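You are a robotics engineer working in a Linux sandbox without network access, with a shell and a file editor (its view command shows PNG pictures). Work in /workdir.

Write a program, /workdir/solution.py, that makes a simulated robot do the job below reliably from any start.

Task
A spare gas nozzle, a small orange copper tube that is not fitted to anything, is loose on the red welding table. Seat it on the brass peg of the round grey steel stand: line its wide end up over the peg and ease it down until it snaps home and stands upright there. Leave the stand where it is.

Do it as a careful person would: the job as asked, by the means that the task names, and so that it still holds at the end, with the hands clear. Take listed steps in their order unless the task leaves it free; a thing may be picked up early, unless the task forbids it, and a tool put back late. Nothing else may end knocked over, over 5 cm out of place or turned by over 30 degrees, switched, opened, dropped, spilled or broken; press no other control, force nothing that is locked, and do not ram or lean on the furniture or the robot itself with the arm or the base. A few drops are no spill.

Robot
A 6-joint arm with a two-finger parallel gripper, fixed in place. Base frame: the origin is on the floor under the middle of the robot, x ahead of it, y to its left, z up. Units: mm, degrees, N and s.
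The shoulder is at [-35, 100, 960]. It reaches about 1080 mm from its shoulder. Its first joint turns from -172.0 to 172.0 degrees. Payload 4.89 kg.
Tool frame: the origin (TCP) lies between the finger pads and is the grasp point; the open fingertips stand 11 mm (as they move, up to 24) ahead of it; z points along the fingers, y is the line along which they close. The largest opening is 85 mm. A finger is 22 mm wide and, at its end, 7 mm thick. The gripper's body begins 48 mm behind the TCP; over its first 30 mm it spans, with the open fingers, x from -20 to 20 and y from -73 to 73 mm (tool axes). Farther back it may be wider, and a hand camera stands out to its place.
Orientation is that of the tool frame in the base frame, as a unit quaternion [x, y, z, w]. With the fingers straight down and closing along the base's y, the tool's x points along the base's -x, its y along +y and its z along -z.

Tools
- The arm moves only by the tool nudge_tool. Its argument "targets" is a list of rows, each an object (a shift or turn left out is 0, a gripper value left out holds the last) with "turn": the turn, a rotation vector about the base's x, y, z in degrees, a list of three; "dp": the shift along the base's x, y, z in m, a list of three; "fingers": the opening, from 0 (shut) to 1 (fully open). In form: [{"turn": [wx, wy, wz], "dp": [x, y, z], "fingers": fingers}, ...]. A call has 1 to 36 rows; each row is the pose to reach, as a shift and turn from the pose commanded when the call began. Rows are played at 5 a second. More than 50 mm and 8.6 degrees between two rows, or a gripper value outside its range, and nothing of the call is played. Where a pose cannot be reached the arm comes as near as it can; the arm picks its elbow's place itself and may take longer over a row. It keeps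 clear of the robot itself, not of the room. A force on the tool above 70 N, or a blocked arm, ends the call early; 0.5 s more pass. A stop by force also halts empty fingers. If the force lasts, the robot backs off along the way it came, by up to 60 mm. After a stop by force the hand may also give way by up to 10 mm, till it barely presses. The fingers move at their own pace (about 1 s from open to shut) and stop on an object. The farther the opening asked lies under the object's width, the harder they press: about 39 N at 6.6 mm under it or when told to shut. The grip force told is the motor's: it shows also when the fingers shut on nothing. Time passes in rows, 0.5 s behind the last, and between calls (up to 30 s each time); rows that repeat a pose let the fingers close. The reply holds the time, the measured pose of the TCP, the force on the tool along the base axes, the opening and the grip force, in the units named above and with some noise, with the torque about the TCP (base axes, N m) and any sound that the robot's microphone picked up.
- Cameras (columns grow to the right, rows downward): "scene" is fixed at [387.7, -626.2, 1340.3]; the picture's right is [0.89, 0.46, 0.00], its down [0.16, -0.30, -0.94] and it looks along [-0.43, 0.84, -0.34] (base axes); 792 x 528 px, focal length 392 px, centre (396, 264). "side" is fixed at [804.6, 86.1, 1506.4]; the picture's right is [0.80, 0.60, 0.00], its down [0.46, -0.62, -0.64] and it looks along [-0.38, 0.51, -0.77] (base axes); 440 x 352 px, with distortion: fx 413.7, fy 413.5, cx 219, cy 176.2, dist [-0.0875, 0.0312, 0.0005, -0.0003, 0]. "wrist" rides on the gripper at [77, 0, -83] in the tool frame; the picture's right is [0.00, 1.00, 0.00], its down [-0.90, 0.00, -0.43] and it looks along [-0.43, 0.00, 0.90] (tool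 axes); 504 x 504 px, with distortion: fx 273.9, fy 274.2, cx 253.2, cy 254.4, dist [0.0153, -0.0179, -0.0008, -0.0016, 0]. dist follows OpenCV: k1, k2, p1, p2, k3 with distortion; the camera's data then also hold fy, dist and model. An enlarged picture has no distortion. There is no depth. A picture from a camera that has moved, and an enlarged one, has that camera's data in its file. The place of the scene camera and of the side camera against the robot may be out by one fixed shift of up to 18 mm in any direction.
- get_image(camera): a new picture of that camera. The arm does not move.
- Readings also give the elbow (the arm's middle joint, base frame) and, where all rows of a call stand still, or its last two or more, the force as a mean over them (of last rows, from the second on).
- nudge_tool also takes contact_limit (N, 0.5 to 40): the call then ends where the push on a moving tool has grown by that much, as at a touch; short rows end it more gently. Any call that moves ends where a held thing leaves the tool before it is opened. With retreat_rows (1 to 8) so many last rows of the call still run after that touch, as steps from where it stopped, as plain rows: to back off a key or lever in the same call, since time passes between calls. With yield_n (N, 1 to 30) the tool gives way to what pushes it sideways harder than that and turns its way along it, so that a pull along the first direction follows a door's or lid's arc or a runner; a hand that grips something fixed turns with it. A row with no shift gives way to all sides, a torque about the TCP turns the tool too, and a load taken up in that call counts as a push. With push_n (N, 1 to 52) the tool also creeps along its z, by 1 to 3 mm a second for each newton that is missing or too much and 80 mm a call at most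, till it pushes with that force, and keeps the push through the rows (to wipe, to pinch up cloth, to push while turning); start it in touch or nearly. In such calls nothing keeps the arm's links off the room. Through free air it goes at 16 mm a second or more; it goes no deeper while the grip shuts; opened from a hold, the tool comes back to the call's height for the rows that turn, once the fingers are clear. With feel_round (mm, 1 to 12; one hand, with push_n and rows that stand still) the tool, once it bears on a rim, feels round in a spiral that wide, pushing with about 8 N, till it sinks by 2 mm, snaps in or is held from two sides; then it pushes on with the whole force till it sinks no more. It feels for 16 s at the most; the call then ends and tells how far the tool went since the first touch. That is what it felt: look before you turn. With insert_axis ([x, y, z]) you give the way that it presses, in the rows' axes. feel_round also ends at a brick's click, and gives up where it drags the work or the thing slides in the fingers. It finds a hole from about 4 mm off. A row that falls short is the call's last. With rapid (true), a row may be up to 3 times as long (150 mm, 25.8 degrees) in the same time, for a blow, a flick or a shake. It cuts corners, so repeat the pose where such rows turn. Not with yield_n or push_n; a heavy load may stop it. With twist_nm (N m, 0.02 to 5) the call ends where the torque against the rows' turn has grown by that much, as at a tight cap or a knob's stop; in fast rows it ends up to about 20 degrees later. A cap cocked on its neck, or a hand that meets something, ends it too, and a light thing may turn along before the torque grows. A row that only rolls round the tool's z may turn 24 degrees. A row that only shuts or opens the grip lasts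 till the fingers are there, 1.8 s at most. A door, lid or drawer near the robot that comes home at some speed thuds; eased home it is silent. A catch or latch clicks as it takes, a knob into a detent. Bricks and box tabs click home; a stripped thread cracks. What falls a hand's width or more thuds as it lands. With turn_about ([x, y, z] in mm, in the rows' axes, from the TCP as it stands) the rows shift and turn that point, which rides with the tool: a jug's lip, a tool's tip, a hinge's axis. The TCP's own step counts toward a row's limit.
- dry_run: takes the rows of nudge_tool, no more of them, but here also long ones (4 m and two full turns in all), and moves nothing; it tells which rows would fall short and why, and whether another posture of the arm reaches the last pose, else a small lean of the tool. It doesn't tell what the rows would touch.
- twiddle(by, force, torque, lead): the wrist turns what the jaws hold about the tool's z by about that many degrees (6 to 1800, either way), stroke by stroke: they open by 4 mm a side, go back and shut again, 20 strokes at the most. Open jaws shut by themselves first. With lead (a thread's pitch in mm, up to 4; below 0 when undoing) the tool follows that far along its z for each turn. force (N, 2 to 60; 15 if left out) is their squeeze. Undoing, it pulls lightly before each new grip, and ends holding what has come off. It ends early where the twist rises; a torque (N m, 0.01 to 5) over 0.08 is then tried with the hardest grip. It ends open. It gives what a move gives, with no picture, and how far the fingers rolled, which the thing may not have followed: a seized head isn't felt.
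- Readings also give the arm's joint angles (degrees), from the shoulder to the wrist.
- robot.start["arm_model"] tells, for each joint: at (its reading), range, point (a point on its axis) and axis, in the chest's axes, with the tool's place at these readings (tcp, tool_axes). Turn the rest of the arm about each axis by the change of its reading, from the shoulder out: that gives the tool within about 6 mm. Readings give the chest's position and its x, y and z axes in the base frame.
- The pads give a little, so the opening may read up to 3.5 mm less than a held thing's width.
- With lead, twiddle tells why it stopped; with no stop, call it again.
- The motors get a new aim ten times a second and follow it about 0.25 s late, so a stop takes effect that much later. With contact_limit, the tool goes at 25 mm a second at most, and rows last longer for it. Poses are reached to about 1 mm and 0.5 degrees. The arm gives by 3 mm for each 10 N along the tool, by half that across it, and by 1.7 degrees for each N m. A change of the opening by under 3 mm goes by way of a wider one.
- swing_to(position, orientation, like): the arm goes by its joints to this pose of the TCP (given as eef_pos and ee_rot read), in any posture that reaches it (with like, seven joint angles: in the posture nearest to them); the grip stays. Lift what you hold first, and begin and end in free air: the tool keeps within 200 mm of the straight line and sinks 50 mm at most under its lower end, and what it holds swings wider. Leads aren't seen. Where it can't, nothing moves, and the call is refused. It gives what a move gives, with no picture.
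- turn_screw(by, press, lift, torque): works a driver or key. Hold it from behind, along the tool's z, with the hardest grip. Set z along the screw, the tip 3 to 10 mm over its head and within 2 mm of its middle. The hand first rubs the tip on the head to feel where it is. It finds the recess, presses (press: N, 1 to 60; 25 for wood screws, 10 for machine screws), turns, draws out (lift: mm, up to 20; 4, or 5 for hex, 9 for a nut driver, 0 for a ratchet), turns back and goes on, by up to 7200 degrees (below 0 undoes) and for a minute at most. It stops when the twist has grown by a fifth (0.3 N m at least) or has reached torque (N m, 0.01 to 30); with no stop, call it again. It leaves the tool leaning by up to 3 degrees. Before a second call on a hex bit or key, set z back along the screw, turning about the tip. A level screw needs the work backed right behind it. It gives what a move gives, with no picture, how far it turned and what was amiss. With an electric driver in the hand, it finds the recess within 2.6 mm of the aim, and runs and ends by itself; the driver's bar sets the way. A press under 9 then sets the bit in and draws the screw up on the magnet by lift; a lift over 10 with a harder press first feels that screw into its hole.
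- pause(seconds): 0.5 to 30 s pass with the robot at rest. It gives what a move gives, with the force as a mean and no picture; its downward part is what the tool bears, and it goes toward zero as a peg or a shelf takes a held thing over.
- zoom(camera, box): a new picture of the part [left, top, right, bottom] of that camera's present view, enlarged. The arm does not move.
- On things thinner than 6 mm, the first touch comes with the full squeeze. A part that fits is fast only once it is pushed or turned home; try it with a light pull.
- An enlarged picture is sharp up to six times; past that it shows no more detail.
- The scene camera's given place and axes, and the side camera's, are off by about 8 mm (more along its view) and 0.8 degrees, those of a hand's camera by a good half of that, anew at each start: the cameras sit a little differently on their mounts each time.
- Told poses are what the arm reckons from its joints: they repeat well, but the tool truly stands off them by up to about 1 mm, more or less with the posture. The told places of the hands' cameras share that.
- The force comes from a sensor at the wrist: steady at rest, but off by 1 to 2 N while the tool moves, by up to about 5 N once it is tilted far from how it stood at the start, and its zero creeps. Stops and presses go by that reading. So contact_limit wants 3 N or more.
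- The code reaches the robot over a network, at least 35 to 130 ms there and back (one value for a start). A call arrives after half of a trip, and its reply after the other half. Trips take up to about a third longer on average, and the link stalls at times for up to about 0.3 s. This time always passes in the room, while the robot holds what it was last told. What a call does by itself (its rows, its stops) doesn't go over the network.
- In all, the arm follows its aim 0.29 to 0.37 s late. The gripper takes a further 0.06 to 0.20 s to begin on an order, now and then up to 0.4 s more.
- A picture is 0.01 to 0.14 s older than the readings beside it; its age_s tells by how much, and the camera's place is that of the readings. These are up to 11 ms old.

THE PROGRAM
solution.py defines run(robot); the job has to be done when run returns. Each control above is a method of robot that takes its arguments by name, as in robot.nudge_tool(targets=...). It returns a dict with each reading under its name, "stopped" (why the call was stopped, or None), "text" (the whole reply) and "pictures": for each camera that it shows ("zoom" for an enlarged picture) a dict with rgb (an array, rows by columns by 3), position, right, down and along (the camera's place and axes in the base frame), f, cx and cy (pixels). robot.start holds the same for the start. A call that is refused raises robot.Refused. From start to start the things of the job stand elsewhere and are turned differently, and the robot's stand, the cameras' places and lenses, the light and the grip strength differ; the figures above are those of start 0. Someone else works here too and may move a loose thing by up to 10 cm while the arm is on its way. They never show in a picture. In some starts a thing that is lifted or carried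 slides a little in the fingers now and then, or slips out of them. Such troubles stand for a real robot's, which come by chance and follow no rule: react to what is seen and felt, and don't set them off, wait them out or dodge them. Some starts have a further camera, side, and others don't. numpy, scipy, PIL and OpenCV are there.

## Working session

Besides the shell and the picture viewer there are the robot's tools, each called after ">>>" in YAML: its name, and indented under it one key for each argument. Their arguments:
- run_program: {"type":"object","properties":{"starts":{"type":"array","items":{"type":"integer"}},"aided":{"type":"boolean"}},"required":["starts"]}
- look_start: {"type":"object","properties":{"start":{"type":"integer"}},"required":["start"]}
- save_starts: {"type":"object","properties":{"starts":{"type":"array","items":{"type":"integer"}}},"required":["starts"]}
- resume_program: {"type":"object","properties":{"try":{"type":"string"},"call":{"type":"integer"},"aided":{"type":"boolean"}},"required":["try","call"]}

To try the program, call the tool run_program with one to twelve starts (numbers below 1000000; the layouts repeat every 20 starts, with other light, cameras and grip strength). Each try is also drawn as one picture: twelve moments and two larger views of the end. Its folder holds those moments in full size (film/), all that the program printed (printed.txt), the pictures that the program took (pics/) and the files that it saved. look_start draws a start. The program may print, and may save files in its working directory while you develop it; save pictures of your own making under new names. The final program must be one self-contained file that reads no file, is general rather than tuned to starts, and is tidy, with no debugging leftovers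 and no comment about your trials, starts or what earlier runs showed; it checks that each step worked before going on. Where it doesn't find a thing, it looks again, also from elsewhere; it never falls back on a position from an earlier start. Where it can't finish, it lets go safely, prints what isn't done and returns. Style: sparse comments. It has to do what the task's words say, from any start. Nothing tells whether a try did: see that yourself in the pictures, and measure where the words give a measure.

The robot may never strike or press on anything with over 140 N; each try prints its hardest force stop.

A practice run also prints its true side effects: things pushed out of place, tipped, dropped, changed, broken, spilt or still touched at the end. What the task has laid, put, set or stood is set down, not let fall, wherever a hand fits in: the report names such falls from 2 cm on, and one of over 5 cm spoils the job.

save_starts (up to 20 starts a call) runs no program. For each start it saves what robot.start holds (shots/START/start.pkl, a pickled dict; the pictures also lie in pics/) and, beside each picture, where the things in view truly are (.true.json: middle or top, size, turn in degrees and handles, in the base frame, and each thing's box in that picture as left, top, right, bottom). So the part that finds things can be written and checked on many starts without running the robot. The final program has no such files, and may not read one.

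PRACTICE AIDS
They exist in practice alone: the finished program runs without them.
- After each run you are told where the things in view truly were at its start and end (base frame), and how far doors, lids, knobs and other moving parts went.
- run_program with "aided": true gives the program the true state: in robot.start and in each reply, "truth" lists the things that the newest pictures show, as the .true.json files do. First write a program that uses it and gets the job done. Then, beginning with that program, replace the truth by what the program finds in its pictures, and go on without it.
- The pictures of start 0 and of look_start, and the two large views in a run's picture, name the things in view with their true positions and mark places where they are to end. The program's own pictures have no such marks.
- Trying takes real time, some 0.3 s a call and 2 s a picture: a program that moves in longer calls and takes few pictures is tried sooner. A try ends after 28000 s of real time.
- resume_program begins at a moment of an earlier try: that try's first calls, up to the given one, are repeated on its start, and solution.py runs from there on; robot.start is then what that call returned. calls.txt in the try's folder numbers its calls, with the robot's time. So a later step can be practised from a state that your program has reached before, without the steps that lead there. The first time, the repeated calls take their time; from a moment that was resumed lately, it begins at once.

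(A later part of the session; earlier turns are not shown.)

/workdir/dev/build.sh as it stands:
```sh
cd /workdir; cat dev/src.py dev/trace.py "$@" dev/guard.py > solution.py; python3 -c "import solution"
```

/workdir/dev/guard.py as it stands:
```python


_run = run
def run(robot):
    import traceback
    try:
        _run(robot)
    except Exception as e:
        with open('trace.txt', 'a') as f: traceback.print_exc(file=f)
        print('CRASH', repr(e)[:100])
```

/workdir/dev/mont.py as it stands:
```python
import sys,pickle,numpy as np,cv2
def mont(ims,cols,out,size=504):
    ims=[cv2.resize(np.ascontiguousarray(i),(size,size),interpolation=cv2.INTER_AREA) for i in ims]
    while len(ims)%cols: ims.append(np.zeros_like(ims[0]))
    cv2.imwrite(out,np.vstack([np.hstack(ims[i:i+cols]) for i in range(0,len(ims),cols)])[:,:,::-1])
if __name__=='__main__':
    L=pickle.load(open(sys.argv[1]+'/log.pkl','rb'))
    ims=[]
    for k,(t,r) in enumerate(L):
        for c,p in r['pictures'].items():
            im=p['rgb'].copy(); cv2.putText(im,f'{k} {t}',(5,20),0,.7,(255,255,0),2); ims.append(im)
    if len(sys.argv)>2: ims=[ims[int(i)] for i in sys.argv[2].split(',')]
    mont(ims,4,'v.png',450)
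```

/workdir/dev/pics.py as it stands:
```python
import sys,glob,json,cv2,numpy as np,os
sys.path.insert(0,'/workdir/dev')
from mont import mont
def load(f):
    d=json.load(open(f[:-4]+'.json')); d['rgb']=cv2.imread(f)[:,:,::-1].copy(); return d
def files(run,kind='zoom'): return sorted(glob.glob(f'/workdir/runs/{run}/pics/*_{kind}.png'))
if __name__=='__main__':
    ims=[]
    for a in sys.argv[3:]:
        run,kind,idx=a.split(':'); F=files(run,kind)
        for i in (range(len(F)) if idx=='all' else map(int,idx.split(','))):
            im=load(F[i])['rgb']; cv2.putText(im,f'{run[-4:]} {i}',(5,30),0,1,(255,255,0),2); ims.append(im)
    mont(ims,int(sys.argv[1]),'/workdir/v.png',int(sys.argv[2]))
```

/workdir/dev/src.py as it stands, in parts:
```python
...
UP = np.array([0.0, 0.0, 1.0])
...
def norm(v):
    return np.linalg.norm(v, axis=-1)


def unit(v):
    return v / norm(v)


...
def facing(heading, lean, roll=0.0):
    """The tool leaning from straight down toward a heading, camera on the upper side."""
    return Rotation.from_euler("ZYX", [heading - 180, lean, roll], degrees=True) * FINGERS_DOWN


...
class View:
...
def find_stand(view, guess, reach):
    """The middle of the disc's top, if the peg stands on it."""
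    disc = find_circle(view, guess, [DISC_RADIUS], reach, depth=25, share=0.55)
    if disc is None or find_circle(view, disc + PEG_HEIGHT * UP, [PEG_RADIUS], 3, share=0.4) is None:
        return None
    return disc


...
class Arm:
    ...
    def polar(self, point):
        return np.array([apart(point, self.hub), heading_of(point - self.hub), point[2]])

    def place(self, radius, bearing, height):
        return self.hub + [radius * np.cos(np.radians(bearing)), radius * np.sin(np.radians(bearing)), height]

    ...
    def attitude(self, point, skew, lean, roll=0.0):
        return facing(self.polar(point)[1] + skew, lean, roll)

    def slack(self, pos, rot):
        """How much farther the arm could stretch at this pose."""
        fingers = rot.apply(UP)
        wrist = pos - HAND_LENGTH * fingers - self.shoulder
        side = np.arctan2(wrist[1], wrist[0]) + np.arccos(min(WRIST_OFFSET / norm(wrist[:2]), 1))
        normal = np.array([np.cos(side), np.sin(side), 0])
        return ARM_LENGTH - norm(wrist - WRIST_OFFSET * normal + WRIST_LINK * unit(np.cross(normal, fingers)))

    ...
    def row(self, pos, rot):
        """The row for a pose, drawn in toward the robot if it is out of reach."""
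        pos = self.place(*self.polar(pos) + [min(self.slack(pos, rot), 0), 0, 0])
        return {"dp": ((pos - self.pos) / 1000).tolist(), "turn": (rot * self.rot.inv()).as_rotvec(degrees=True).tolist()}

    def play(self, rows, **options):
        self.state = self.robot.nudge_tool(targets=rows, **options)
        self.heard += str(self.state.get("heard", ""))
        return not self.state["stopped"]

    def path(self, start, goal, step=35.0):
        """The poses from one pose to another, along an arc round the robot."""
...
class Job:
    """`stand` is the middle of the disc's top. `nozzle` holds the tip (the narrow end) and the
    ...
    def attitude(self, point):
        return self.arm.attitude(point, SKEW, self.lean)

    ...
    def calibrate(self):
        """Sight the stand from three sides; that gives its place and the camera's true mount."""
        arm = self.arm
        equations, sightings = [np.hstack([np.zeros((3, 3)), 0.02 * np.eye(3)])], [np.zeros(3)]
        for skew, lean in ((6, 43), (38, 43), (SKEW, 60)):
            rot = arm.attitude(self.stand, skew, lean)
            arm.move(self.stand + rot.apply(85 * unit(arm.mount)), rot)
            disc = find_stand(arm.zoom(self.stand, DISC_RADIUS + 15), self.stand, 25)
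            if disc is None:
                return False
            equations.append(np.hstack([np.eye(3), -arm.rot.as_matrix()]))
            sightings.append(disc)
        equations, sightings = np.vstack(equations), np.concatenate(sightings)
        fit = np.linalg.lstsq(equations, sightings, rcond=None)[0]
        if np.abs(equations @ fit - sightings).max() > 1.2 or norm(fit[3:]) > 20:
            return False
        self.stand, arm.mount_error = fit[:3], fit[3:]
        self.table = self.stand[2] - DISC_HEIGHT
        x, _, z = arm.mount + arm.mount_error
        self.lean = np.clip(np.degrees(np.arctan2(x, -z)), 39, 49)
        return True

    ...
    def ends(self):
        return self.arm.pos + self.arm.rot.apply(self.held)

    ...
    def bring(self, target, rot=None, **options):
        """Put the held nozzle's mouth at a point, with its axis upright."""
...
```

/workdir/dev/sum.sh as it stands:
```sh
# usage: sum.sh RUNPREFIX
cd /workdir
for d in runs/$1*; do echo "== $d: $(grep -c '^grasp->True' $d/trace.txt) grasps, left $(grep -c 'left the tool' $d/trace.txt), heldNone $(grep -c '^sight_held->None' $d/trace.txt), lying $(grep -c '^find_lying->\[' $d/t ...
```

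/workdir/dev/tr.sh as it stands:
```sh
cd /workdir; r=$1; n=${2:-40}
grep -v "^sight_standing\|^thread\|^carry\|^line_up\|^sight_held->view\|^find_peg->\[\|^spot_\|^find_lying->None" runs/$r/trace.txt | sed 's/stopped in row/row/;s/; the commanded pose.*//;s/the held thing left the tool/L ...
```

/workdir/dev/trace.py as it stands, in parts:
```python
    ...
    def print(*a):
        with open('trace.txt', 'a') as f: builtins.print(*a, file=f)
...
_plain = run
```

>>> run_program:
  starts: [212,213,214,215,216,217,218,219,220,221,222,223]

```text
start 212: the program ran to its end; ended at 66 s after 45 calls; force stops 0; side effects: none; picture: runs/023_start212/film.png
truly, at the start (base frame, mm): nozzle stand middle [610.0, 691.0, 777.0], turned 146.0 degrees
truly, at the end (base frame, mm): nozzle stand middle [610.0, 691.0, 777.0], turned 146.0 degrees; new gas nozzle middle [610.0, 691.0, 808.0], turned -42.0 degrees; thick test plate middle [531.0, 1022.0, 762.0], turned -42.0 degrees; welded test plate middle [547.0, 1035.0, 774.0], turned -7.0 degrees; thin test plate middle [530.0, 1028.0, 769.0], turned -50.0 degrees
The nozzle is seated on the peg.

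start 213: the program ran to its end; ended at 64 s after 43 calls; force stops 0; side effects: none; picture: runs/023_start213/film.png
truly, at the start (base frame, mm): nozzle stand middle [845.0, 640.0, 777.0], turned 142.0 degrees
truly, at the end (base frame, mm): nozzle stand middle [845.0, 640.0, 777.0], turned 142.0 degrees; new gas nozzle middle [845.0, 640.0, 808.0], turned -41.0 degrees
The nozzle is seated on the peg.

start 214: the program ran to its end; ended at 241 s after 147 calls; force stops 0; side effects: none; picture: runs/023_start214/film.png
truly, at the start (base frame, mm): nozzle stand middle [633.0, 504.0, 777.0], turned 10.0 degrees
truly, at the end (base frame, mm): nozzle stand middle [633.0, 504.0, 777.0], turned 10.0 degrees; new gas nozzle middle [633.0, 504.0, 808.0], turned -166.0 degrees
The nozzle is seated on the peg.

start 215: the program ran to its end; ended at 67 s after 44 calls; force stops 0; side effects: none; picture: runs/023_start215/film.png
truly, at the start (base frame, mm): nozzle stand middle [581.0, 542.0, 777.0], turned 156.0 degrees
truly, at the end (base frame, mm): nozzle stand middle [581.0, 542.0, 777.0], turned 155.0 degrees; new gas nozzle middle [581.0, 542.0, 808.0], turned -34.0 degrees
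The nozzle is seated on the peg.

start 216: the program ran to its end; ended at 74 s after 51 calls; force stops 0; side effects: none; picture: runs/023_start216/film.png
truly, at the start (base frame, mm): nozzle stand middle [645.0, 641.0, 777.0], turned 52.0 degrees
truly, at the end (base frame, mm): nozzle stand middle [645.0, 641.0, 777.0], turned 52.0 degrees; new gas nozzle middle [645.0, 641.0, 808.0], turned -38.0 degrees
The nozzle is seated on the peg.

start 217: the program ran to its end; ended at 66 s after 44 calls; force stops 0; side effects: none; picture: runs/023_start217/film.png
truly, at the start (base frame, mm): nozzle stand middle [723.0, 624.0, 777.0], turned 127.0 degrees; new gas nozzle middle [672.0, 530.0, 785.0], turned -45.0 degrees
truly, at the end (base frame, mm): nozzle stand middle [723.0, 624.0, 777.0], turned 127.0 degrees; new gas nozzle middle [723.0, 624.0, 808.0], turned -43.0 degrees
The nozzle is seated on the peg.

start 218: the program ran to its end; ended at 66 s after 47 calls; force stops 0; side effects: none; picture: runs/023_start218/film.png
truly, at the start (base frame, mm): nozzle stand middle [538.0, 548.0, 777.0], turned -111.0 degrees
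truly, at the end (base frame, mm): nozzle stand middle [538.0, 548.0, 777.0], turned -111.0 degrees; new gas nozzle middle [538.0, 548.0, 808.0], turned -35.0 degrees
The nozzle is seated on the peg.

start 219: the program ran to its end; ended at 81 s after 59 calls; force stops 0; side effects: none; picture: runs/023_start219/film.png
truly, at the start (base frame, mm): nozzle stand middle [512.0, 509.0, 777.0], turned 50.0 degrees; new gas nozzle middle [707.0, 495.0, 785.0], turned -45.0 degrees
truly, at the end (base frame, mm): nozzle stand middle [512.0, 509.0, 777.0], turned 49.0 degrees; new gas nozzle middle [512.0, 509.0, 808.0], turned -35.0 degrees
The nozzle is seated on the peg.

start 220: the program ran to its end; ended at 65 s after 45 calls; force stops 0; side effects: none; picture: runs/023_start220/film.png
truly, at the start (base frame, mm): nozzle stand middle [648.0, 497.0, 777.0], turned -4.0 degrees
truly, at the end (base frame, mm): nozzle stand middle [648.0, 497.0, 777.0], turned -4.0 degrees; new gas nozzle middle [647.0, 496.0, 808.0], turned -74.0 degrees
The nozzle is seated on the peg.

start 221: the program ran to its end; ended at 66 s after 45 calls; force stops 0; side effects: none; picture: runs/023_start221/film.png
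truly, at the start (base frame, mm): nozzle stand middle [631.0, 564.0, 777.0], turned -88.0 degrees
truly, at the end (base frame, mm): nozzle stand middle [631.0, 564.0, 777.0], turned -88.0 degrees; new gas nozzle middle [631.0, 564.0, 808.0], turned -39.0 degrees
The nozzle is seated on the peg.

start 222: the program ran to its end; ended at 75 s after 49 calls; force stops 0; side effects: none; picture: runs/023_start222/film.png
truly, at the start (base frame, mm): nozzle stand middle [634.0, 499.0, 777.0], turned -179.0 degrees
truly, at the end (base frame, mm): nozzle stand middle [634.0, 499.0, 777.0], turned -179.0 degrees; new gas nozzle middle [634.0, 499.0, 808.0], turned -40.0 degrees
The nozzle is seated on the peg.

start 223: the program ran to its end; ended at 100 s after 66 calls; force stops 0; side effects: none; picture: runs/023_start223/film.png
truly, at the start (base frame, mm): nozzle stand middle [716.0, 538.0, 777.0], turned -61.0 degrees; thin test plate middle [530.0, 675.0, 769.0], turned -50.0 degrees; thick test plate middle [531.0, 668.0, 762.0], turned -42.0 degrees; welded test plate middle [547.0, 681.0, 774.0], turned -7.0 degrees
truly, at the end (base frame, mm): nozzle stand middle [716.0, 538.0, 777.0], turned -61.0 degrees; new gas nozzle middle [716.0, 538.0, 808.0], turned -18.0 degrees; welded test plate middle [547.0, 681.0, 774.0], turned -7.0 degrees; thin test plate middle [530.0, 675.0, 769.0], turned -50.0 degrees; thick test plate middle [531.0, 668.0, 762.0], turned -42.0 degrees; steel base plate middle [430.0, 725.0, 754.0], turned -45.0 degrees
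truly, parts that move: torch trigger slides from 0 (shut) to 5 (open) mm: -0 at the start, -0 to -0 on the way, -0 at the end
The nozzle is seated on the peg.
```

>>> run_program:
  starts: [224,225,226,227,228,229,230,231,232,233,234,235]

```text
start 224: the program ran to its end; ended at 73 s after 52 calls; force stops 0; side effects: none; picture: runs/024_start224/film.png
truly, at the start (base frame, mm): nozzle stand middle [466.0, 588.0, 777.0], turned 146.0 degrees
truly, at the end (base frame, mm): nozzle stand middle [467.0, 589.0, 777.0], turned 146.0 degrees; new gas nozzle middle [467.0, 589.0, 808.0], turned -28.0 degrees
The nozzle is seated on the peg.

start 225: the program ran to its end; ended at 250 s after 128 calls; force stops 0; side effects: none; picture: runs/024_start225/film.png
truly, at the start (base frame, mm): nozzle stand middle [595.0, 672.0, 777.0], turned 5.0 degrees; new gas nozzle middle [742.0, 530.0, 785.0], turned -45.0 degrees
truly, at the end (base frame, mm): nozzle stand middle [596.0, 672.0, 777.0], turned 5.0 degrees; new gas nozzle middle [596.0, 672.0, 808.0], turned 29.0 degrees; thick test plate middle [531.0, 1022.0, 762.0], turned -42.0 degrees; thin test plate middle [530.0, 1028.0, 769.0], turned -50.0 degrees; welded test plate middle [547.0, 1035.0, 774.0], turned -7.0 degrees
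The nozzle is seated on the peg.

start 226: the program ran to its end; ended at 70 s after 49 calls; force stops 0; side effects: none; picture: runs/024_start226/film.png
truly, at the start (base frame, mm): nozzle stand middle [794.0, 672.0, 777.0], turned 153.0 degrees
truly, at the end (base frame, mm): nozzle stand middle [794.0, 673.0, 777.0], turned 153.0 degrees; new gas nozzle middle [794.0, 673.0, 808.0], turned -37.0 degrees; welded test plate middle [547.0, 964.0, 774.0], turned -7.0 degrees
The nozzle is seated on the peg.

start 227: the program ran to its end; ended at 80 s after 55 calls; force stops 0; side effects: none; picture: runs/024_start227/film.png
truly, at the start (base frame, mm): nozzle stand middle [436.0, 818.0, 777.0], turned -63.0 degrees
truly, at the end (base frame, mm): nozzle stand middle [436.0, 818.0, 777.0], turned -63.0 degrees; new gas nozzle middle [436.0, 818.0, 808.0], turned -21.0 degrees; thin test plate middle [495.0, 1063.0, 769.0], turned -50.0 degrees; thick test plate middle [496.0, 1057.0, 762.0], turned -42.0 degrees; welded test plate middle [511.0, 1070.0, 774.0], turned -7.0 degrees; steel base plate middle [395.0, 1114.0, 754.0], turned -45.0 degrees; tacked steel tee middle [375.0, 1184.0, 786.0], turned -45.0 degrees
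The nozzle is seated on the peg.

start 228: the program ran to its end; ended at 72 s after 51 calls; force stops 0; side effects: none; picture: runs/024_start228/film.png
truly, at the start (base frame, mm): nozzle stand middle [697.0, 474.0, 777.0], turned -122.0 degrees
truly, at the end (base frame, mm): nozzle stand middle [697.0, 474.0, 777.0], turned -122.0 degrees; new gas nozzle middle [697.0, 474.0, 808.0], turned -59.0 degrees
The nozzle is seated on the peg.

start 229: the program ran to its end; ended at 162 s after 104 calls; force stops 0; side effects: none; picture: runs/024_start229/film.png
truly, at the start (base frame, mm): nozzle stand middle [711.0, 682.0, 777.0], turned 139.0 degrees; new gas nozzle middle [742.0, 530.0, 785.0], turned -45.0 degrees
truly, at the end (base frame, mm): nozzle stand middle [711.0, 682.0, 777.0], turned 139.0 degrees; new gas nozzle middle [711.0, 682.0, 808.0], turned 61.0 degrees; welded test plate middle [547.0, 1035.0, 774.0], turned -7.0 degrees
The nozzle is seated on the peg.

start 230: the program ran to its end; ended at 69 s after 46 calls; force stops 0; side effects: none; picture: runs/024_start230/film.png
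truly, at the start (base frame, mm): nozzle stand middle [793.0, 433.0, 777.0], turned -10.0 degrees; new gas nozzle middle [742.0, 177.0, 785.0], turned -45.0 degrees
truly, at the end (base frame, mm): nozzle stand middle [793.0, 433.0, 777.0], turned -10.0 degrees; new gas nozzle middle [793.0, 433.0, 808.0], turned -29.0 degrees; welded test plate middle [547.0, 681.0, 774.0], turned -7.0 degrees; thick test plate middle [531.0, 668.0, 762.0], turned -42.0 degrees; thin test plate middle [530.0, 675.0, 769.0], turned -50.0 degrees
The nozzle is seated on the peg.

start 231: the program ran to its end; ended at 68 s after 45 calls; force stops 0; side effects: none; picture: runs/024_start231/film.png
truly, at the start (base frame, mm): nozzle stand middle [641.0, 583.0, 777.0], turned -144.0 degrees; new gas nozzle middle [778.0, 495.0, 785.0], turned -45.0 degrees
truly, at the end (base frame, mm): nozzle stand middle [641.0, 583.0, 777.0], turned -144.0 degrees; new gas nozzle middle [641.0, 583.0, 808.0], turned -34.0 degrees
The nozzle is seated on the peg.

start 232: the program ran to its end; ended at 134 s after 79 calls; force stops 0; side effects: none; picture: runs/024_start232/film.png
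truly, at the start (base frame, mm): nozzle stand middle [610.0, 691.0, 777.0], turned 146.0 degrees; new gas nozzle middle [742.0, 530.0, 785.0], turned -45.0 degrees
truly, at the end (base frame, mm): nozzle stand middle [610.0, 691.0, 777.0], turned 146.0 degrees; new gas nozzle middle [610.0, 691.0, 808.0], turned -115.0 degrees; thick test plate middle [531.0, 1022.0, 762.0], turned -42.0 degrees; welded test plate middle [547.0, 1035.0, 774.0], turned -7.0 degrees; thin test plate middle [530.0, 1028.0, 769.0], turned -50.0 degrees
The nozzle is seated on the peg.

start 233: the program ran to its end; ended at 66 s after 49 calls; force stops 0; side effects: none; picture: runs/024_start233/film.png
truly, at the start (base frame, mm): nozzle stand middle [845.0, 640.0, 777.0], turned 142.0 degrees
truly, at the end (base frame, mm): nozzle stand middle [845.0, 640.0, 777.0], turned 142.0 degrees; new gas nozzle middle [845.0, 640.0, 808.0], turned -45.0 degrees
The nozzle is seated on the peg.

start 234: the program ran to its end; ended at 68 s after 49 calls; force stops 0; side effects: none; picture: runs/024_start234/film.png
truly, at the start (base frame, mm): nozzle stand middle [633.0, 504.0, 777.0], turned 10.0 degrees
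truly, at the end (base frame, mm): nozzle stand middle [633.0, 504.0, 777.0], turned 10.0 degrees; new gas nozzle middle [633.0, 504.0, 808.0], turned -37.0 degrees
The nozzle is seated on the peg.

start 235: the program ran to its end; ended at 69 s after 47 calls; force stops 0; side effects: none; picture: runs/024_start235/film.png
truly, at the start (base frame, mm): nozzle stand middle [581.0, 542.0, 777.0], turned 156.0 degrees
truly, at the end (base frame, mm): nozzle stand middle [581.0, 542.0, 777.0], turned 156.0 degrees; new gas nozzle middle [580.0, 542.0, 808.0], turned -43.0 degrees
The nozzle is seated on the peg.
```

```bash
cd /workdir && for p in 022 023 024; do sh dev/sum.sh $p | grep -v "1 grasps, left 0, heldNone 0, lying 0, graspFalse 0, enterFalse 0, pegNone 0, seatedFalse 0, calFalse 0, snap 1"; done; for r in 022_start203 022_start209 023_start214 024_start225 024_start229 023_start219; do echo "--- $r"; sh dev/tr.sh $r 50; done
```

```text
== runs/022_start203: 3 grasps, left 1, heldNone 0, lying 1, graspFalse 0, enterFalse 0, pegNone 0, seatedFalse 0, calFalse 0, snap 1
== runs/022_start209: 7 grasps, left 0, heldNone 3, lying 3, graspFalse 0, enterFalse 0, pegNone 0, seatedFalse 0, calFalse 0, snap 1
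== runs/022_start210: 3 grasps, left 1, heldNone 0, lying 1, graspFalse 0, enterFalse 0, pegNone 0, seatedFalse 0, calFalse 0, snap 1
== runs/023_start214: 7 grasps, left 3, heldNone 1, lying 3, graspFalse 0, enterFalse 0, pegNone 0, seatedFalse 0, calFalse 0, snap 1
== runs/023_start219: 1 grasps, left 0, heldNone 0, lying 0, graspFalse 0, enterFalse 0, pegNone 0, seatedFalse 0, calFalse 1, snap 1
== runs/024_start225: 6 grasps, left 0, heldNone 1, lying 4, graspFalse 0, enterFalse 0, pegNone 0, seatedFalse 0, calFalse 0, snap 1
== runs/024_start229: 5 grasps, left 2, heldNone 1, lying 3, graspFalse 0, enterFalse 0, pegNone 0, seatedFalse 0, calFalse 0, snap 1
== runs/024_start232: 3 grasps, left 1, heldNone 0, lying 1, graspFalse 0, enterFalse 0, pegNone 0, seatedFalse 0, calFalse 0, snap 1
--- 022_start203
calibrate->True [[716.1 538.6 774.5] [ 2.6 -0.7 -0.8] 43.5]
grasp->True [[743. 178. 784.5] [13.9 43.4 -0.4] 55 19.6 41.9 [[ 25.1 0.2 -26.9] [-23. 0.5 24. ]
  ! 77.0 [749.7 272.1 858.7] 0.0 STOP ['row 9: LEFT
put_down->None [749.4 272.4 895.8] [748.8 272. 825.8]] [13.9 43. -0.2] [0.3 -1.2 -0.6] 0.0]
find_lying->[[707.3 269.1 761.9] [746.9 211.4 761.9]] 
grasp->True [[721.1 248.3 778.5] [284.3 47. -0.1] 45 20.7 41.8 [[-29.1 -0.6 -7. ] [ 18.6 0. 44.2]
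  ! 113.6 [710.3 226.4 795.9] 20.7 STOP []
put_down->None [701.4 240.4 820.8] [700.8 239.9 750.8]] [285.1 -42.9 0.2] [-0.1 0.6 0.9] 20.7]
grasp->True [[699.8 241.9 784.1] [13.9 43.7 -0.1] 55 19.6 41.3 [[ 25.9 0.3 -26.7] [-22.4 0.3 23.9]
enter->True [9.3 [0.3 -0.7 -0.6]]
  ! 169.8 [716.4 538.5 807. ] 19.6 STOP ['heard: snap']
press->None [31.5 snap [0.8 -0.3 1.2]]
seated->True [-0.2 -0.7 0.5]
--- 022_start209
calibrate->True [[710.8 683.3 772.7] [-2.3 0.5 4.6] 43.4]
grasp->True [[743.2 531.6 783. ] [14. 43.5 0.6] 55 20.3 29.7 [[ 25. 0.2 -26.8] [-23.1 -0.3 24. ]
sight_held->None [ 25. 0.2 -26.8] [-23.1 -0.3 24. ]] mouth [742.7 531.3 823.3] tilt 0.0]
put_down->None [742.7 531.3 893.3] [742.7 531.3 823.3]] [14. 43.5 0.6] [1.1 1.3 0.2] 0.0]
grasp->True [[742.2 529.9 783. ] [13.7 43.4 -0. ] 55 19.9 30.0 [[ 24.9 -0. -26.9] [-23.2 -0. 24. ]
sight_held->None [ 24.9 -0. -26.9] [-23.2 -0. 24. ]] mouth [741.9 529.9 823.7] tilt 0.0]
  ! 65.1 [743.2 529.9 824.7] 15.6 STOP []
put_down->None [743. 529.6 861.4] [742.9 529.7 791.4]] [14.3 43.4 -0.1] [0.8 1.3 1.2] 15.6]
grasp->True [[746.8 533.9 782.4] [13.8 43.5 -0.1] 55 20.3 29.4 [[ 26. -0.6 -27. ] [-22.2 -0.5 23.8]
sight_held->None [ 26. -0.6 -27. ] [-22.2 -0.5 23.8]] mouth [746.8 534.4 824.4] tilt 0.0]
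put_down->None [746.8 534.4 894.4] [746.8 534.4 824.4]] [13.8 43.5 -0.1] [1.1 0.7 0.5] 0.0]
find_lying->[[672.6 550.5 760.1] [735.6 520.1 760.1]] 
grasp->True [[695. 539.3 776.9] [294. 47.1 -0.5] 45 20.7 29.6 [[-29.4 -0.4 -6.9] [ 18.3 0.1 44.3]
put_down->None [672.3 550.2 801.5] [735.3 519.8 801.5]] [294. 47.1 -0.5] [0.2 2.2 -0.4] 0.0]
find_lying->[[693.2 528.7 760.1] [740.7 477.3 760.1]] 
grasp->True [[710.3 510.3 777.1] [274.9 47.2 0.2] 45 20.7 29.7 [[-29.6 -0. -6.9] [ 18. 0.1 44.5]
put_down->None [693.2 528.9 801.3] [740.7 477.5 801.3]] [274.9 47.2 0.2] [0.4 1.3 -0.8] 8.4]
find_lying->[[696.5 511.1 760.1] [745.9 461.5 760.1]] 
grasp->True [[714.2 493.9 777. ] [277.9 47.3 0.1] 45 20.7 29.7 [[-29.2 0.3 -6.6] [ 18.3 0.4 44.8]
  ! 207.6 [731.  527.1 794.5] 20.7 STOP []
put_down->None [720.4 540.2 819.3] [719.9 540.2 749.3]] [269.8 -43. 0.4] [2.3 -0.5 0.7] 20.7]
grasp->True [[720.7 542.2 782.7] [14.2 43.3 -0.1] 55 20.3 29.9 [[ 25.2 0.2 -27.2] [-22.8 0.3 23.8]
enter->True [9.9 [1.3 1.4 1.0]]
  ! 258.7 [711.2 684.3 805.9] 20.3 STOP ['heard: snap']
press->None [30.7 snap [1.4 1.6 2.5]]
seated->True [ 0.1 0.1 -0.1]
--- 023_start214
calibrate->True [[632.8 504.8 774.2] [ 1.8 -2. 4.5] 45.3]
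grasp->True [[742.2 460.4 784. ] [14. 45. -0.1] 55 20.9 41.9 [[ 26.2 -0.2 -26.5] [-23.3 -0.1 23.1]
sight_held->None [ 26.2 -0.2 -26.5] [-23.3 -0.1 23.1]] mouth [741.8 460.5 825.1] tilt 0.0]
  ! 40.7 [741.8 460.2 827.2] 17.3 STOP []
put_down->None [741.6 460.2 864.4] [741.6 460.2 794.4]] [14. 45. -0.1] [-1.3 0.0 1.8] 17.3]
grasp->True [[741.1 459.9 784.2] [14. 45.4 -0.1] 55 19.7 41.9 [[ 26.5 -0.7 -25.8] [-23.3 -0.5 23.4]
  ! 66.1 [741.6 460.1 843.9] 0.0 STOP ['row 8: LEFT
put_down->None [741.3 460.6 880.9] [741.4 460.8 810.9]] [14. 45.5 -0.2] [-2.0 -0.3 1.9] 0.0]
find_lying->[[708.5 400.5 761.6] [761.9 445.8 761.6]] 
grasp->True [[727.4 416.6 778.3] [ 8.7 46.8 0.2] 45 20.9 41.9 [[-29.2 -0.1 -6.6] [ 18.7 0.3 44.4]
  ! 91.1 [741.7 477.9 818.9] 0.0 STOP ['row 14: LEFT
put_down->None [743.2 450.2 830.2] [741.3 489.1 772. ]] [58.4 -9.4 0. ] [-0.5 1.4 -1.2] 0.0]
find_lying->[[750.5 402.2 761.6] [765.4 470.6 761.6]] 
grasp->True [[755.6 426.1 778.4] [46.3 46.7 0.1] 45 20.9 42.0 [[-29. 0.1 -6.2] [ 19. 0.1 44.7]
  ! 121.9 [750.8 514.3 812.5] 19.7 STOP []
put_down->None [760.5 500.5 836.9] [760.3 500.5 766.9]] [ 88. -43.3 -0.1] [0.8 2.6 -0.6] 19.7]
grasp->True [[765.8 490.8 784. ] [14. 45.3 -0.1] 55 19.7 42.0 [[ 26.3 -0.1 -26.3] [-23.5 0. 23. ]
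  ! 149.2 [765.4 491.  856.8] 0.0 STOP ['row 8: LEFT
put_down->None [765.3 490.9 894. ] [765.3 490.9 824. ]] [14. 45.3 -0.1] [-1.3 0.0 1.4] 0.0]
find_lying->[[793.5 398. 761.6] [830.5 457.4 761.6]] 
grasp->True [[806.2 419.2 778.4] [29.1 47.1 0.1] 45 20.9 42.0 [[-29.2 0.3 -6.7] [ 18.5 0.6 44.6]
put_down->None [799.7 419.2 820.4] [800. 419.1 750.4]] [ 87.7 -43.1 -0.1] [-0.4 2.0 2.1] 20.9]
grasp->True [[800. 418.4 784.7] [14.1 45.4 0.3] 55 20.4 41.8 [[ 26.1 -0.3 -25.5] [-23.7 -0.6 23.7]
enter->True [9.7 [-2.1 0.1 2.0]]
  ! 229.2 [633.4 504.9 807.5] 19.9 STOP ['heard: snap']
press->None [30.9 snap [-1.5 0.5 3.2]]
seated->True [-0.1 0.1 0.1]
--- 024_start225
calibrate->True [[595.9 670.9 772.8] [1.8 0.2 7. ] 46.0]
grasp->True [[741.7 528.6 782.8] [13.9 45.5 -0.1] 55 20.5 35.2 [[ 26.2 0.3 -25.4] [-23.7 0.3 23.6]
sight_held->None [ 26.2 0.3 -25.4] [-23.7 0.3 23.6]] mouth [742.8 527.8 823.2] tilt 0.0]
put_down->None [742.8 527.8 893.2] [742.8 527.8 823.2]] [13.9 45.5 -0.1] [0.0 -0.6 -2.1] 8.7]
find_lying->[[773.6 603.9 760.2] [748.8 538.4 760.2]] 
grasp->True [[762.5 573.2 779.1] [30. 19.5 0.1] 40 20.7 34.6 [[ 24.4 -0.5 28.7] [-41.6 -0.5 5.3]
put_down->None [773.7 604. 793.2] [748.9 538.5 793.2]] [30. 19.5 0.1] [0.2 0.3 -1.2] 0.0]
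find_lying->[[770.7 597.2 760.2] [741.1 533.8 760.2]] 
grasp->True [[756. 566. 775.9] [205.9 -0.1 0.4] 40 20.7 35.0 [[-34.5 -0.3 15.8] [ 35.5 -0.2 15.7]
put_down->None [770.6 597.3 793.9] [741. 533.9 793.9]] [205.9 -0.1 0.4] [0.0 0.2 0.0] 0.0]
find_lying->[[772.1 586.9 760.2] [735.2 527.4 760.2]] 
grasp->True [[752.9 557.1 776.5] [199.5 0.4 -0.4] 40 20.7 34.8 [[-35.5 -0.6 16.1] [ 34.5 -0.4 16.6]
  ! 135.1 [740.4 579.8 776.5] 20.5 STOP []
put_down->None [711.9 600.9 760.2] [768.7 559.9 760.1]] [283.8 0.3 0.3] [0.2 0.2 0.7] 20.5]
find_lying->[[711.3 598.6 760.2] [767.7 557.1 760.2]] 
grasp->True [[731.1 583.8 776.9] [282.6 47.1 -0.3] 45 20.7 35.0 [[-29.1 -0.2 -6.7] [ 18.6 0.1 44.6]
put_down->None [739.8 579.9 818. ] [739.3 580. 748. ]] [255.1 -43.2 0.1] [-0.7 1.6 2.8] 20.7]
grasp->True [[738.8 576.3 782. ] [13.7 45.8 -0.4] 55 20.0 34.7 [[ 27.5 -0.6 -25.3] [-22.7 -0.2 23.5]
enter->True [10.4 [0.2 -0.1 -1.6]]
  ! 236.9 [594.4 669.6 805.2] 20.0 STOP ['heard: snap']
press->None [31.3 snap [0.4 0.1 -0.5]]
seated->True [-0.5 -1. -0.1]
--- 024_start229
calibrate->True [[709.8 682.7 772.1] [-7.6 -0.1 5.3] 42.1]
grasp->True [[741.6 529.7 782. ] [14.3 41.8 0.2] 55 20.3 19.9 [[ 24.8 -0.3 -27.8] [-21.9 -0.5 24.4]
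sight_held->None [ 24.8 -0.3 -27.8] [-21.9 -0.5 24.4]] mouth [740.9 529.8 823.4] tilt 0.0]
put_down->None [740.9 529.8 893.4] [740.9 529.8 823.4]] [14.3 41.8 0.2] [-0.9 -0.5 0.1] 0.0]
find_lying->[[691.1 490. 759.5] [738.8 541.2 759.5]] 
grasp->True [[708. 508.6 776. ] [ 9. 47.1 0.2] 45 20.8 19.7 [[-29.2 0.3 -7.2] [ 18.4 0.2 44.1]
  ! 56.7 [708.3 507.9 817.5] 0.0 STOP ['row 5: LEFT
put_down->None [691.4 489.3 801. ] [739.1 540.5 801. ]] [ 9.1 47.1 0.2] [-1.6 -0.8 0.7] 0.0]
find_lying->[[691.4 495.2 759.5] [738.4 547.1 759.5]] 
grasp->True [[709. 513.8 776.8] [ 9.5 47.2 0.2] 45 20.8 19.7 [[-30.1 -0.5 -7. ] [ 17.4 -0.7 44.3]
  ! 78.8 [708.  513.6 816.9] 0.0 STOP ['row 5: LEFT
put_down->None [690.4 495. 799.6] [737.4 546.9 799.6]] [ 9.5 47.2 0.2] [-1.3 0.0 0.1] 0.0]
find_lying->[[689.1 501.6 759.5] [738.5 551.2 759.5]] 
grasp->True [[706.6 519.6 776.6] [ 6.1 47. 0. ] 45 20.8 20.0 [[-29.6 0.4 -6.7] [ 18.1 0.1 44.5]
  ! 106.8 [689.3 573.2 812.9] 19.2 STOP []
put_down->None [700.6 560.6 838.1] [700.5 559.9 768.1]] [ 87.9 -43.4 -0.1] [-1.7 0.0 1.0] 19.2]
grasp->True [[706.6 552.8 782.4] [14.2 42. -0.1] 55 19.5 20.1 [[ 24.4 -0.1 -27. ] [-22.4 -0. 25. ]
  ! 146.7 [710.4 682.2 826.6] 19.5 STOP []
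enter->True [9.6 [-0.3 0.0 -0.8]]
  ! 150.4 [710.7 682.3 805.5] 19.5 STOP ['heard: snap']
press->None [30.7 snap [-0.5 0.7 1.4]]
seated->True [ 0. -0.3 0. ]
--- 023_start219
calibrate->False [[506.4 501.7 791.3] [0. 0. 0.] 43.0]
calibrate->True [[513.3 508.5 773.7] [-5.8 0. 18.9] 47.4]
grasp->True [[709.5 494.8 783.2] [13.8 47.5 -0.3] 55 20.3 42.7 [[ 27.2 0.1 -25.6] [-24.4 0.4 21.7]
enter->True [9.4 [0.4 2.1 -0.1]]
  ! 68.4 [512.5 510.2 806.6] 20.3 STOP ['heard: snap']
press->None [30.9 snap [-0.2 2.1 0.1]]
seated->True [0.7 0.2 0.1]
```

```bash
cd /workdir && python3 - <<'E'
import glob,re,numpy as np
np.set_printoptions(precision=1,suppress=True,linewidth=200)
d={}
for f in sorted(glob.glob('runs/*/trace.txt')):
    for l in open(f):
        if l.startswith('calibrate->True'):
            v=[float(x) for x in re.findall(r'-?\d+\.?\d*',l)]
            d[f.split('start')[1].split('/')[0]]=v[3:7]
        if l.startswith('calibrate->False'): print(f,l.strip())
E=np.array(list(d.values())); print(len(E),E.mean(0),E.std(0)); n=np.linalg.norm(E[:,:3],axis=1)
for k in np.argsort(-n)[:8]: print(list(d)[k],E[k],round(n[k],1))
a=np.array([-.43,0,.9]); print('along',(E[:,:3]@a).std(), 'down',(E[:,:3]@[-.9,0,-.43]).std())
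E
python3 - <<'E'
import sys; sys.path.insert(0,'/workdir/dev')
from src import *
from pics import load, files
np.set_printoptions(precision=1,suppress=True,linewidth=200)
F=files('023_start219')
g=np.array([506.4,501.7,791.3])
for f in F[:8]:
    v=View(load(f)); print(f[-14:], v.eye, find_stand(v,g,25))
E
```

```text
runs/023_start219/trace.txt calibrate->False [[506.4 501.7 791.3] [0. 0. 0.] 43.0]
120 [-0.2  0.3  0.8 47.7] [3.4 2.7 5.1 8.7]
219 [-5.8  0.  18.9 47.4] 19.8
126 [ -0.8  -6.7 -12.5  39. ] 14.2
213 [ 7.2 -5.9 -7.7 43.1] 12.1
127 [-5.1  3.5 10.3 44.3] 12.0
50 [ 4.3 -4.8 -9.8 64. ] 11.7
200 [  3.3   1.6 -11.   40.2] 11.6
3 [-5.6 -3.3  9.4 44.1] 11.4
68 [-3.9 -1.8 10.5 64. ] 11.3
along 5.302833701683312 down 3.018327416660868
s/004_zoom.png [ 503.3  324.3 1113.2] [506.4 501.7 791.2]
s/006_zoom.png [507.  499.7 989. ] [508.2 501.4 791.5]
s/008_zoom.png [507.2 500.3 989.9] [512.6 500.  791.4]
s/011_zoom.png [480.  448.  979.2] [506.9 496.4 787.9]
s/015_zoom.png [ 393.3  374.2 1022.6] [508.9 501.2 789.3]
s/018_zoom.png [508.9 499.9 987.6] [508.1 501.5 791.5]
s/020_zoom.png [509.6 499.4 987.6] [512.6 499.9 791.4]
s/022_zoom.png [483.2 448.4 978.5] [507.3 496.4 788.3]
```

```bash
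cd /workdir && sed -i 's/or norm(fit\[3:\]) > 20:/or norm(fit[3:]) > 35:/' dev/src.py && python3 - <<'E'
import sys,glob,re; sys.path.insert(0,'/workdir/dev')
from src import *
from pics import load, files
np.set_printoptions(precision=2,suppress=True,linewidth=200)
out=[]
for d in sorted(glob.glob('runs/02[0-4]_*')):
    run=d.split('/')[1]; F=files(run)
    l=[l for l in open(d+'/trace.txt') if l.startswith('calibrate')][0]
    S=np.array([float(x) for x in re.findall(r'-?\d+\.?\d*',l)][:3])
    V=[View(load(f)) for f in F[:8]]
    V=[v for v in V if norm(v.eye-S)<225 and abs(v.axes[2]@unit(S-v.eye))>.5][:3]
    A=[np.hstack([np.zeros((3,3)),.02*np.eye(3)])]; b=[np.zeros(3)]
    w=View(load(files(run,'wrist')[0]))
    for v in V:
        s=find_stand(v,S,25)
        if s is None: break
        A.append(np.hstack([np.eye(3),-v.axes.T])); b.append(s)
    else:
        A,b=np.vstack(A),np.concatenate(b); x=np.linalg.lstsq(A,b,rcond=None)[0]; out.append(np.abs(A@x-b).max())
print(len(out),np.sort(out))
E
cat > dev/x_drop.py <<'E'


def run(robot):
    rng = np.random.default_rng(int(np.asarray(robot.start['pictures']['wrist']['rgb'], int).sum()))
    thread = Job.thread
    done = []
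    def t(job):
        if len(done) >= 3:
            return thread(job)
        done.append(1); arm = job.arm
        over = job.peg + 20 * UP
        start = np.append(job.ends()[1, :2], over[2])
        if job.bring(start, None, step=12) and arm.holding:
            p = start + rng.uniform(0, 1) * (over - start)
            poses = arm.path((arm.pos, arm.rot), (p - job.attitude(p).apply(job.held[1]), job.attitude(p)), 15)
            rows = [arm.row(*q) for q in poses][:33]
            rows[max(len(rows) - 2, 0)]['fingers'] = 0.3
            arm.play(rows + [rows[-1]] * 2)
        with open('trace.txt', 'a') as f: print('HOOK drop', arm.pos, file=f)
        return False
    Job.thread = t
    _plain(robot)
E
sh dev/build.sh dev/x_drop.py && echo ok
```

```text
60 [0.04 0.06 0.07 0.08 0.09 0.09 0.09 0.09 0.09 0.1  0.1  0.1  0.1  0.1  0.11 0.11 0.11 0.11 0.12 0.12 0.12 0.13 0.13 0.14 0.14 0.15 0.16 0.16 0.16 0.16 0.16 0.17 0.17 0.17 0.18 0.18 0.18 0.18 0.18
 0.18 0.19 0.19 0.19 0.19 0.2  0.2  0.2  0.2  0.2  0.2  0.21 0.21 0.22 0.22 0.23 0.23 0.24 0.25 0.3  0.4 ]
ok
```

>>> run_program:
  starts: [13,33,53,73,113,133,6,26,46,66,106,126]

```text
start 13: the program ran to its end; ended at 185 s after 117 calls; force stops 0; side effects: none; picture: runs/025_start13/film.png
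truly, at the start (base frame, mm): nozzle stand middle [845.0, 640.0, 777.0], turned 142.0 degrees; new gas nozzle middle [813.0, 530.0, 785.0], turned -45.0 degrees
truly, at the end (base frame, mm): nozzle stand middle [845.0, 640.0, 777.0], turned 142.0 degrees; new gas nozzle middle [845.0, 640.0, 808.0], turned -55.0 degrees
The nozzle is seated on the peg.

start 33: the program ran to its end; ended at 306 s after 173 calls; force stops 0; side effects: none; picture: runs/025_start33/film.png
truly, at the start (base frame, mm): nozzle stand middle [845.0, 640.0, 777.0], turned 142.0 degrees
truly, at the end (base frame, mm): nozzle stand middle [845.0, 640.0, 777.0], turned 142.0 degrees; new gas nozzle middle [845.0, 640.0, 808.0], turned -163.0 degrees
The nozzle is seated on the peg.

start 53: the program ran to its end; ended at 188 s after 119 calls; force stops 0; side effects: nozzle stand/cap tipped; picture: runs/025_start53/film.png
truly, at the start (base frame, mm): nozzle stand middle [845.0, 640.0, 777.0], turned 142.0 degrees
truly, at the end (base frame, mm): nozzle stand middle [845.0, 640.0, 777.0], turned 142.0 degrees; new gas nozzle middle [972.0, 604.0, 760.0], turned -162.0 degrees
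Not done, the nozzle is not seated: the nozzle is where the hand cannot take it

start 73: the program ran to its end; ended at 362 s after 194 calls; force stops 0; side effects: none; picture: runs/025_start73/film.png
truly, at the start (base frame, mm): nozzle stand middle [845.0, 640.0, 777.0], turned 142.0 degrees
truly, at the end (base frame, mm): nozzle stand middle [845.0, 640.0, 777.0], turned 142.0 degrees; new gas nozzle middle [845.0, 640.0, 808.0], turned 17.0 degrees
The nozzle is seated on the peg.

start 113: the program ran to its end; ended at 308 s after 170 calls; force stops 0; side effects: none; picture: runs/025_start113/film.png
truly, at the start (base frame, mm): nozzle stand middle [845.0, 640.0, 777.0], turned 142.0 degrees
truly, at the end (base frame, mm): nozzle stand middle [845.0, 640.0, 777.0], turned 142.0 degrees; new gas nozzle middle [845.0, 640.0, 808.0], turned -107.0 degrees
The nozzle is seated on the peg.

start 133: the program ran to its end; ended at 437 s after 239 calls; force stops 0; side effects: none; picture: runs/025_start133/film.png
truly, at the start (base frame, mm): nozzle stand middle [845.0, 640.0, 777.0], turned 142.0 degrees
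truly, at the end (base frame, mm): nozzle stand middle [845.0, 640.0, 777.0], turned 142.0 degrees; new gas nozzle middle [845.0, 640.0, 808.0], turned -116.0 degrees
The nozzle is seated on the peg.

start 6: the program ran to its end; ended at 239 s after 146 calls; force stops 0; side effects: none; picture: runs/025_start6/film.png
truly, at the start (base frame, mm): nozzle stand middle [794.0, 672.0, 777.0], turned 153.0 degrees; new gas nozzle middle [742.0, 460.0, 785.0], turned -45.0 degrees
truly, at the end (base frame, mm): nozzle stand middle [794.0, 672.0, 777.0], turned 153.0 degrees; new gas nozzle middle [794.0, 672.0, 808.0], turned 157.0 degrees; welded test plate middle [547.0, 964.0, 774.0], turned -7.0 degrees
The nozzle is seated on the peg.

start 26: the program ran to its end; ended at 144 s after 99 calls; force stops 0; side effects: none; picture: runs/025_start26/film.png
truly, at the start (base frame, mm): nozzle stand middle [794.0, 673.0, 777.0], turned 153.0 degrees
truly, at the end (base frame, mm): nozzle stand middle [794.0, 673.0, 777.0], turned 153.0 degrees; new gas nozzle middle [794.0, 673.0, 808.0], turned -33.0 degrees; welded test plate middle [546.0, 964.0, 774.0], turned -7.0 degrees
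The nozzle is seated on the peg.

start 46: the program ran to its end; ended at 279 s after 160 calls; force stops 0; side effects: none; picture: runs/025_start46/film.png
truly, at the start (base frame, mm): nozzle stand middle [794.0, 672.0, 777.0], turned 153.0 degrees
truly, at the end (base frame, mm): nozzle stand middle [794.0, 672.0, 777.0], turned 153.0 degrees; new gas nozzle middle [794.0, 672.0, 808.0], turned -22.0 degrees; welded test plate middle [547.0, 964.0, 774.0], turned -7.0 degrees
The nozzle is seated on the peg.

start 66: the program ran to its end; ended at 335 s after 169 calls; force stops 0; side effects: none; picture: runs/025_start66/film.png
truly, at the start (base frame, mm): nozzle stand middle [794.0, 673.0, 777.0], turned 153.0 degrees
truly, at the end (base frame, mm): nozzle stand middle [794.0, 673.0, 777.0], turned 153.0 degrees; new gas nozzle middle [794.0, 673.0, 808.0], turned 87.0 degrees; welded test plate middle [546.0, 964.0, 774.0], turned -7.0 degrees
The nozzle is seated on the peg.

start 106: the program ran to its end; ended at 187 s after 122 calls; force stops 0; side effects: none; picture: runs/025_start106/film.png
truly, at the start (base frame, mm): nozzle stand middle [794.0, 672.0, 777.0], turned 153.0 degrees
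truly, at the end (base frame, mm): nozzle stand middle [794.0, 672.0, 777.0], turned 153.0 degrees; new gas nozzle middle [794.0, 672.0, 808.0], turned 20.0 degrees; welded test plate middle [547.0, 964.0, 774.0], turned -7.0 degrees
The nozzle is seated on the peg.

start 126: the program ran to its end; ended at 416 s after 224 calls; force stops 0; side effects: none; picture: runs/025_start126/film.png
truly, at the start (base frame, mm): nozzle stand middle [794.0, 673.0, 777.0], turned 153.0 degrees
truly, at the end (base frame, mm): nozzle stand middle [794.0, 673.0, 777.0], turned 153.0 degrees; new gas nozzle middle [794.0, 673.0, 808.0], turned 128.0 degrees; welded test plate middle [546.0, 964.0, 774.0], turned -7.0 degrees
The nozzle is seated on the peg.
```

```bash
cd /workdir && sh dev/sum.sh 025; sh dev/tr.sh 025_start53 40; python3 - <<'E'
import sys,pickle; sys.path.insert(0,'/workdir/dev')
from src import *
class R: start=pickle.load(open('/workdir/shots/13/start.pkl','rb'))
j=Job(R); print(j.arm.polar(np.array([972,604,760.])), j.arm.shoulder)
for lean in (30,40,47,55,60,65,70):
    print(lean,[max(r for r in range(800,1200,2) if j.arm.slack(j.arm.place(r,32,z),facing(32+sk,lean))>0) for z,sk in ((775,5),(775,14),(775,30),(775,45),(775,338),(905,14))])
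E
```

```text
== runs/025_start106: 5 grasps, left 0, heldNone 0, lying 1, graspFalse 0, enterFalse 0, pegNone 0, seatedFalse 0, calFalse 0, snap 1
== runs/025_start113: 8 grasps, left 0, heldNone 0, lying 4, graspFalse 0, enterFalse 0, pegNone 0, seatedFalse 0, calFalse 0, snap 1
== runs/025_start126: 11 grasps, left 2, heldNone 0, lying 7, graspFalse 0, enterFalse 0, pegNone 0, seatedFalse 0, calFalse 0, snap 1
== runs/025_start13: 5 grasps, left 0, heldNone 0, lying 1, graspFalse 0, enterFalse 0, pegNone 0, seatedFalse 0, calFalse 0, snap 1
== runs/025_start133: 12 grasps, left 3, heldNone 0, lying 7, graspFalse 0, enterFalse 0, pegNone 0, seatedFalse 0, calFalse 0, snap 1
== runs/025_start26: 4 grasps, left 0, heldNone 0, lying 0, graspFalse 0, enterFalse 0, pegNone 0, seatedFalse 0, calFalse 0, snap 1
== runs/025_start33: 8 grasps, left 0, heldNone 0, lying 4, graspFalse 0, enterFalse 0, pegNone 0, seatedFalse 0, calFalse 0, snap 1
== runs/025_start46: 7 grasps, left 0, heldNone 0, lying 3, graspFalse 0, enterFalse 0, pegNone 0, seatedFalse 0, calFalse 0, snap 1
== runs/025_start53: 5 grasps, left 0, heldNone 0, lying 3, graspFalse 0, enterFalse 0, pegNone 0, seatedFalse 0, calFalse 0, snap 0
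== runs/025_start6: 7 grasps, left 2, heldNone 0, lying 3, graspFalse 0, enterFalse 0, pegNone 0, seatedFalse 0, calFalse 0, snap 1
== runs/025_start66: 8 grasps, left 3, heldNone 0, lying 4, graspFalse 0, enterFalse 0, pegNone 0, seatedFalse 0, calFalse 0, snap 1
== runs/025_start73: 10 grasps, left 3, heldNone 0, lying 5, graspFalse 0, enterFalse 0, pegNone 0, seatedFalse 0, calFalse 0, snap 1
calibrate->True [[846.6 640. 773.8] [-3.7 4.8 1.2] 41.4]
grasp->True [[814.7 529.5 783.7] [13.9 41.8 -0.1] 55 20.7 40.2 [[ 24.4 0.3 -27.4] [-22.2 0.3 24.8]
HOOK drop [832.5 593.2 857.5]
put_down->None [832.9 593.3 894.2] [832.6 592.7 824.2]] [14. 41.2 0.1] [0.4 0.8 -1.0] 25.2]
find_lying->[[793.5 500.6 761.2] [828.5 561.2 761.2]] 
grasp->True [[806. 522.2 778.2] [25.1 46.7 0.2] 45 20.7 39.5 [[-29.5 -0. -6.5] [ 18.5 -0.1 44.5]
  ! 73.6 [787.2 531.3 794.5] 20.7 STOP []
put_down->None [800.1 520.2 819.4] [799.9 520. 749.4]] [103. -43.3 -0.2] [1.3 0.5 1.1] 20.7]
grasp->True [[801.5 518.8 783.8] [13.9 41.6 0.1] 55 19.6 40.0 [[ 24.6 -0.1 -27. ] [-21.9 -0.2 25.3]
HOOK drop [833.7 605.5 858.7]
put_down->None [834.2 606.1 895.2] [833.6 605.8 825.2]] [14.1 41.1 -0.2] [1.2 1.6 -0.9] 25.7]
find_lying->[[847.2 480.6 761.2] [813.9 542.2 761.2]] 
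grasp->True [[834. 501.6 778.5] [78.3 47.4 -0.1] 45 20.7 39.6 [[-29.4 0.5 -6.4] [ 18. 0.3 45.1]
  ! 139.4 [827.3 512.1 795.9] 20.7 STOP []
put_down->None [840.2 500.5 820.5] [840.2 500.6 750.5]] [102.8 -42.6 0.3] [1.5 0.6 0.9] 20.7]
grasp->True [[841.2 499. 783.1] [13.8 41.2 -0.5] 55 19.6 39.8 [[ 24.9 -0.4 -28. ] [-21.3 0. 24.7]
HOOK drop [845.4 604.3 857.5]
put_down->None [844.9 604.9 894.9] [845.8 604.4 824.9]] [14.1 41.3 0.7] [1.0 1.6 -1.2] 25.7]
find_lying->[[963.2 636.8 761.2] [984.9 570.2 761.2]] 
[1094.04060254   33.50995666  760.        ] [ 59.8   0.  959.9]
30 [1028, 1026, 1016, 998, 1018, 1020]
40 [1050, 1048, 1036, 1016, 1038, 1048]
47 [1062, 1058, 1046, 1024, 1048, 1062]
55 [1068, 1064, 1050, 1028, 1052, 1074]
60 [1068, 1064, 1048, 1026, 1050, 1076]
65 [1064, 1060, 1044, 1020, 1046, 1078]
70 [1060, 1054, 1036, 1012, 1040, 1076]
```

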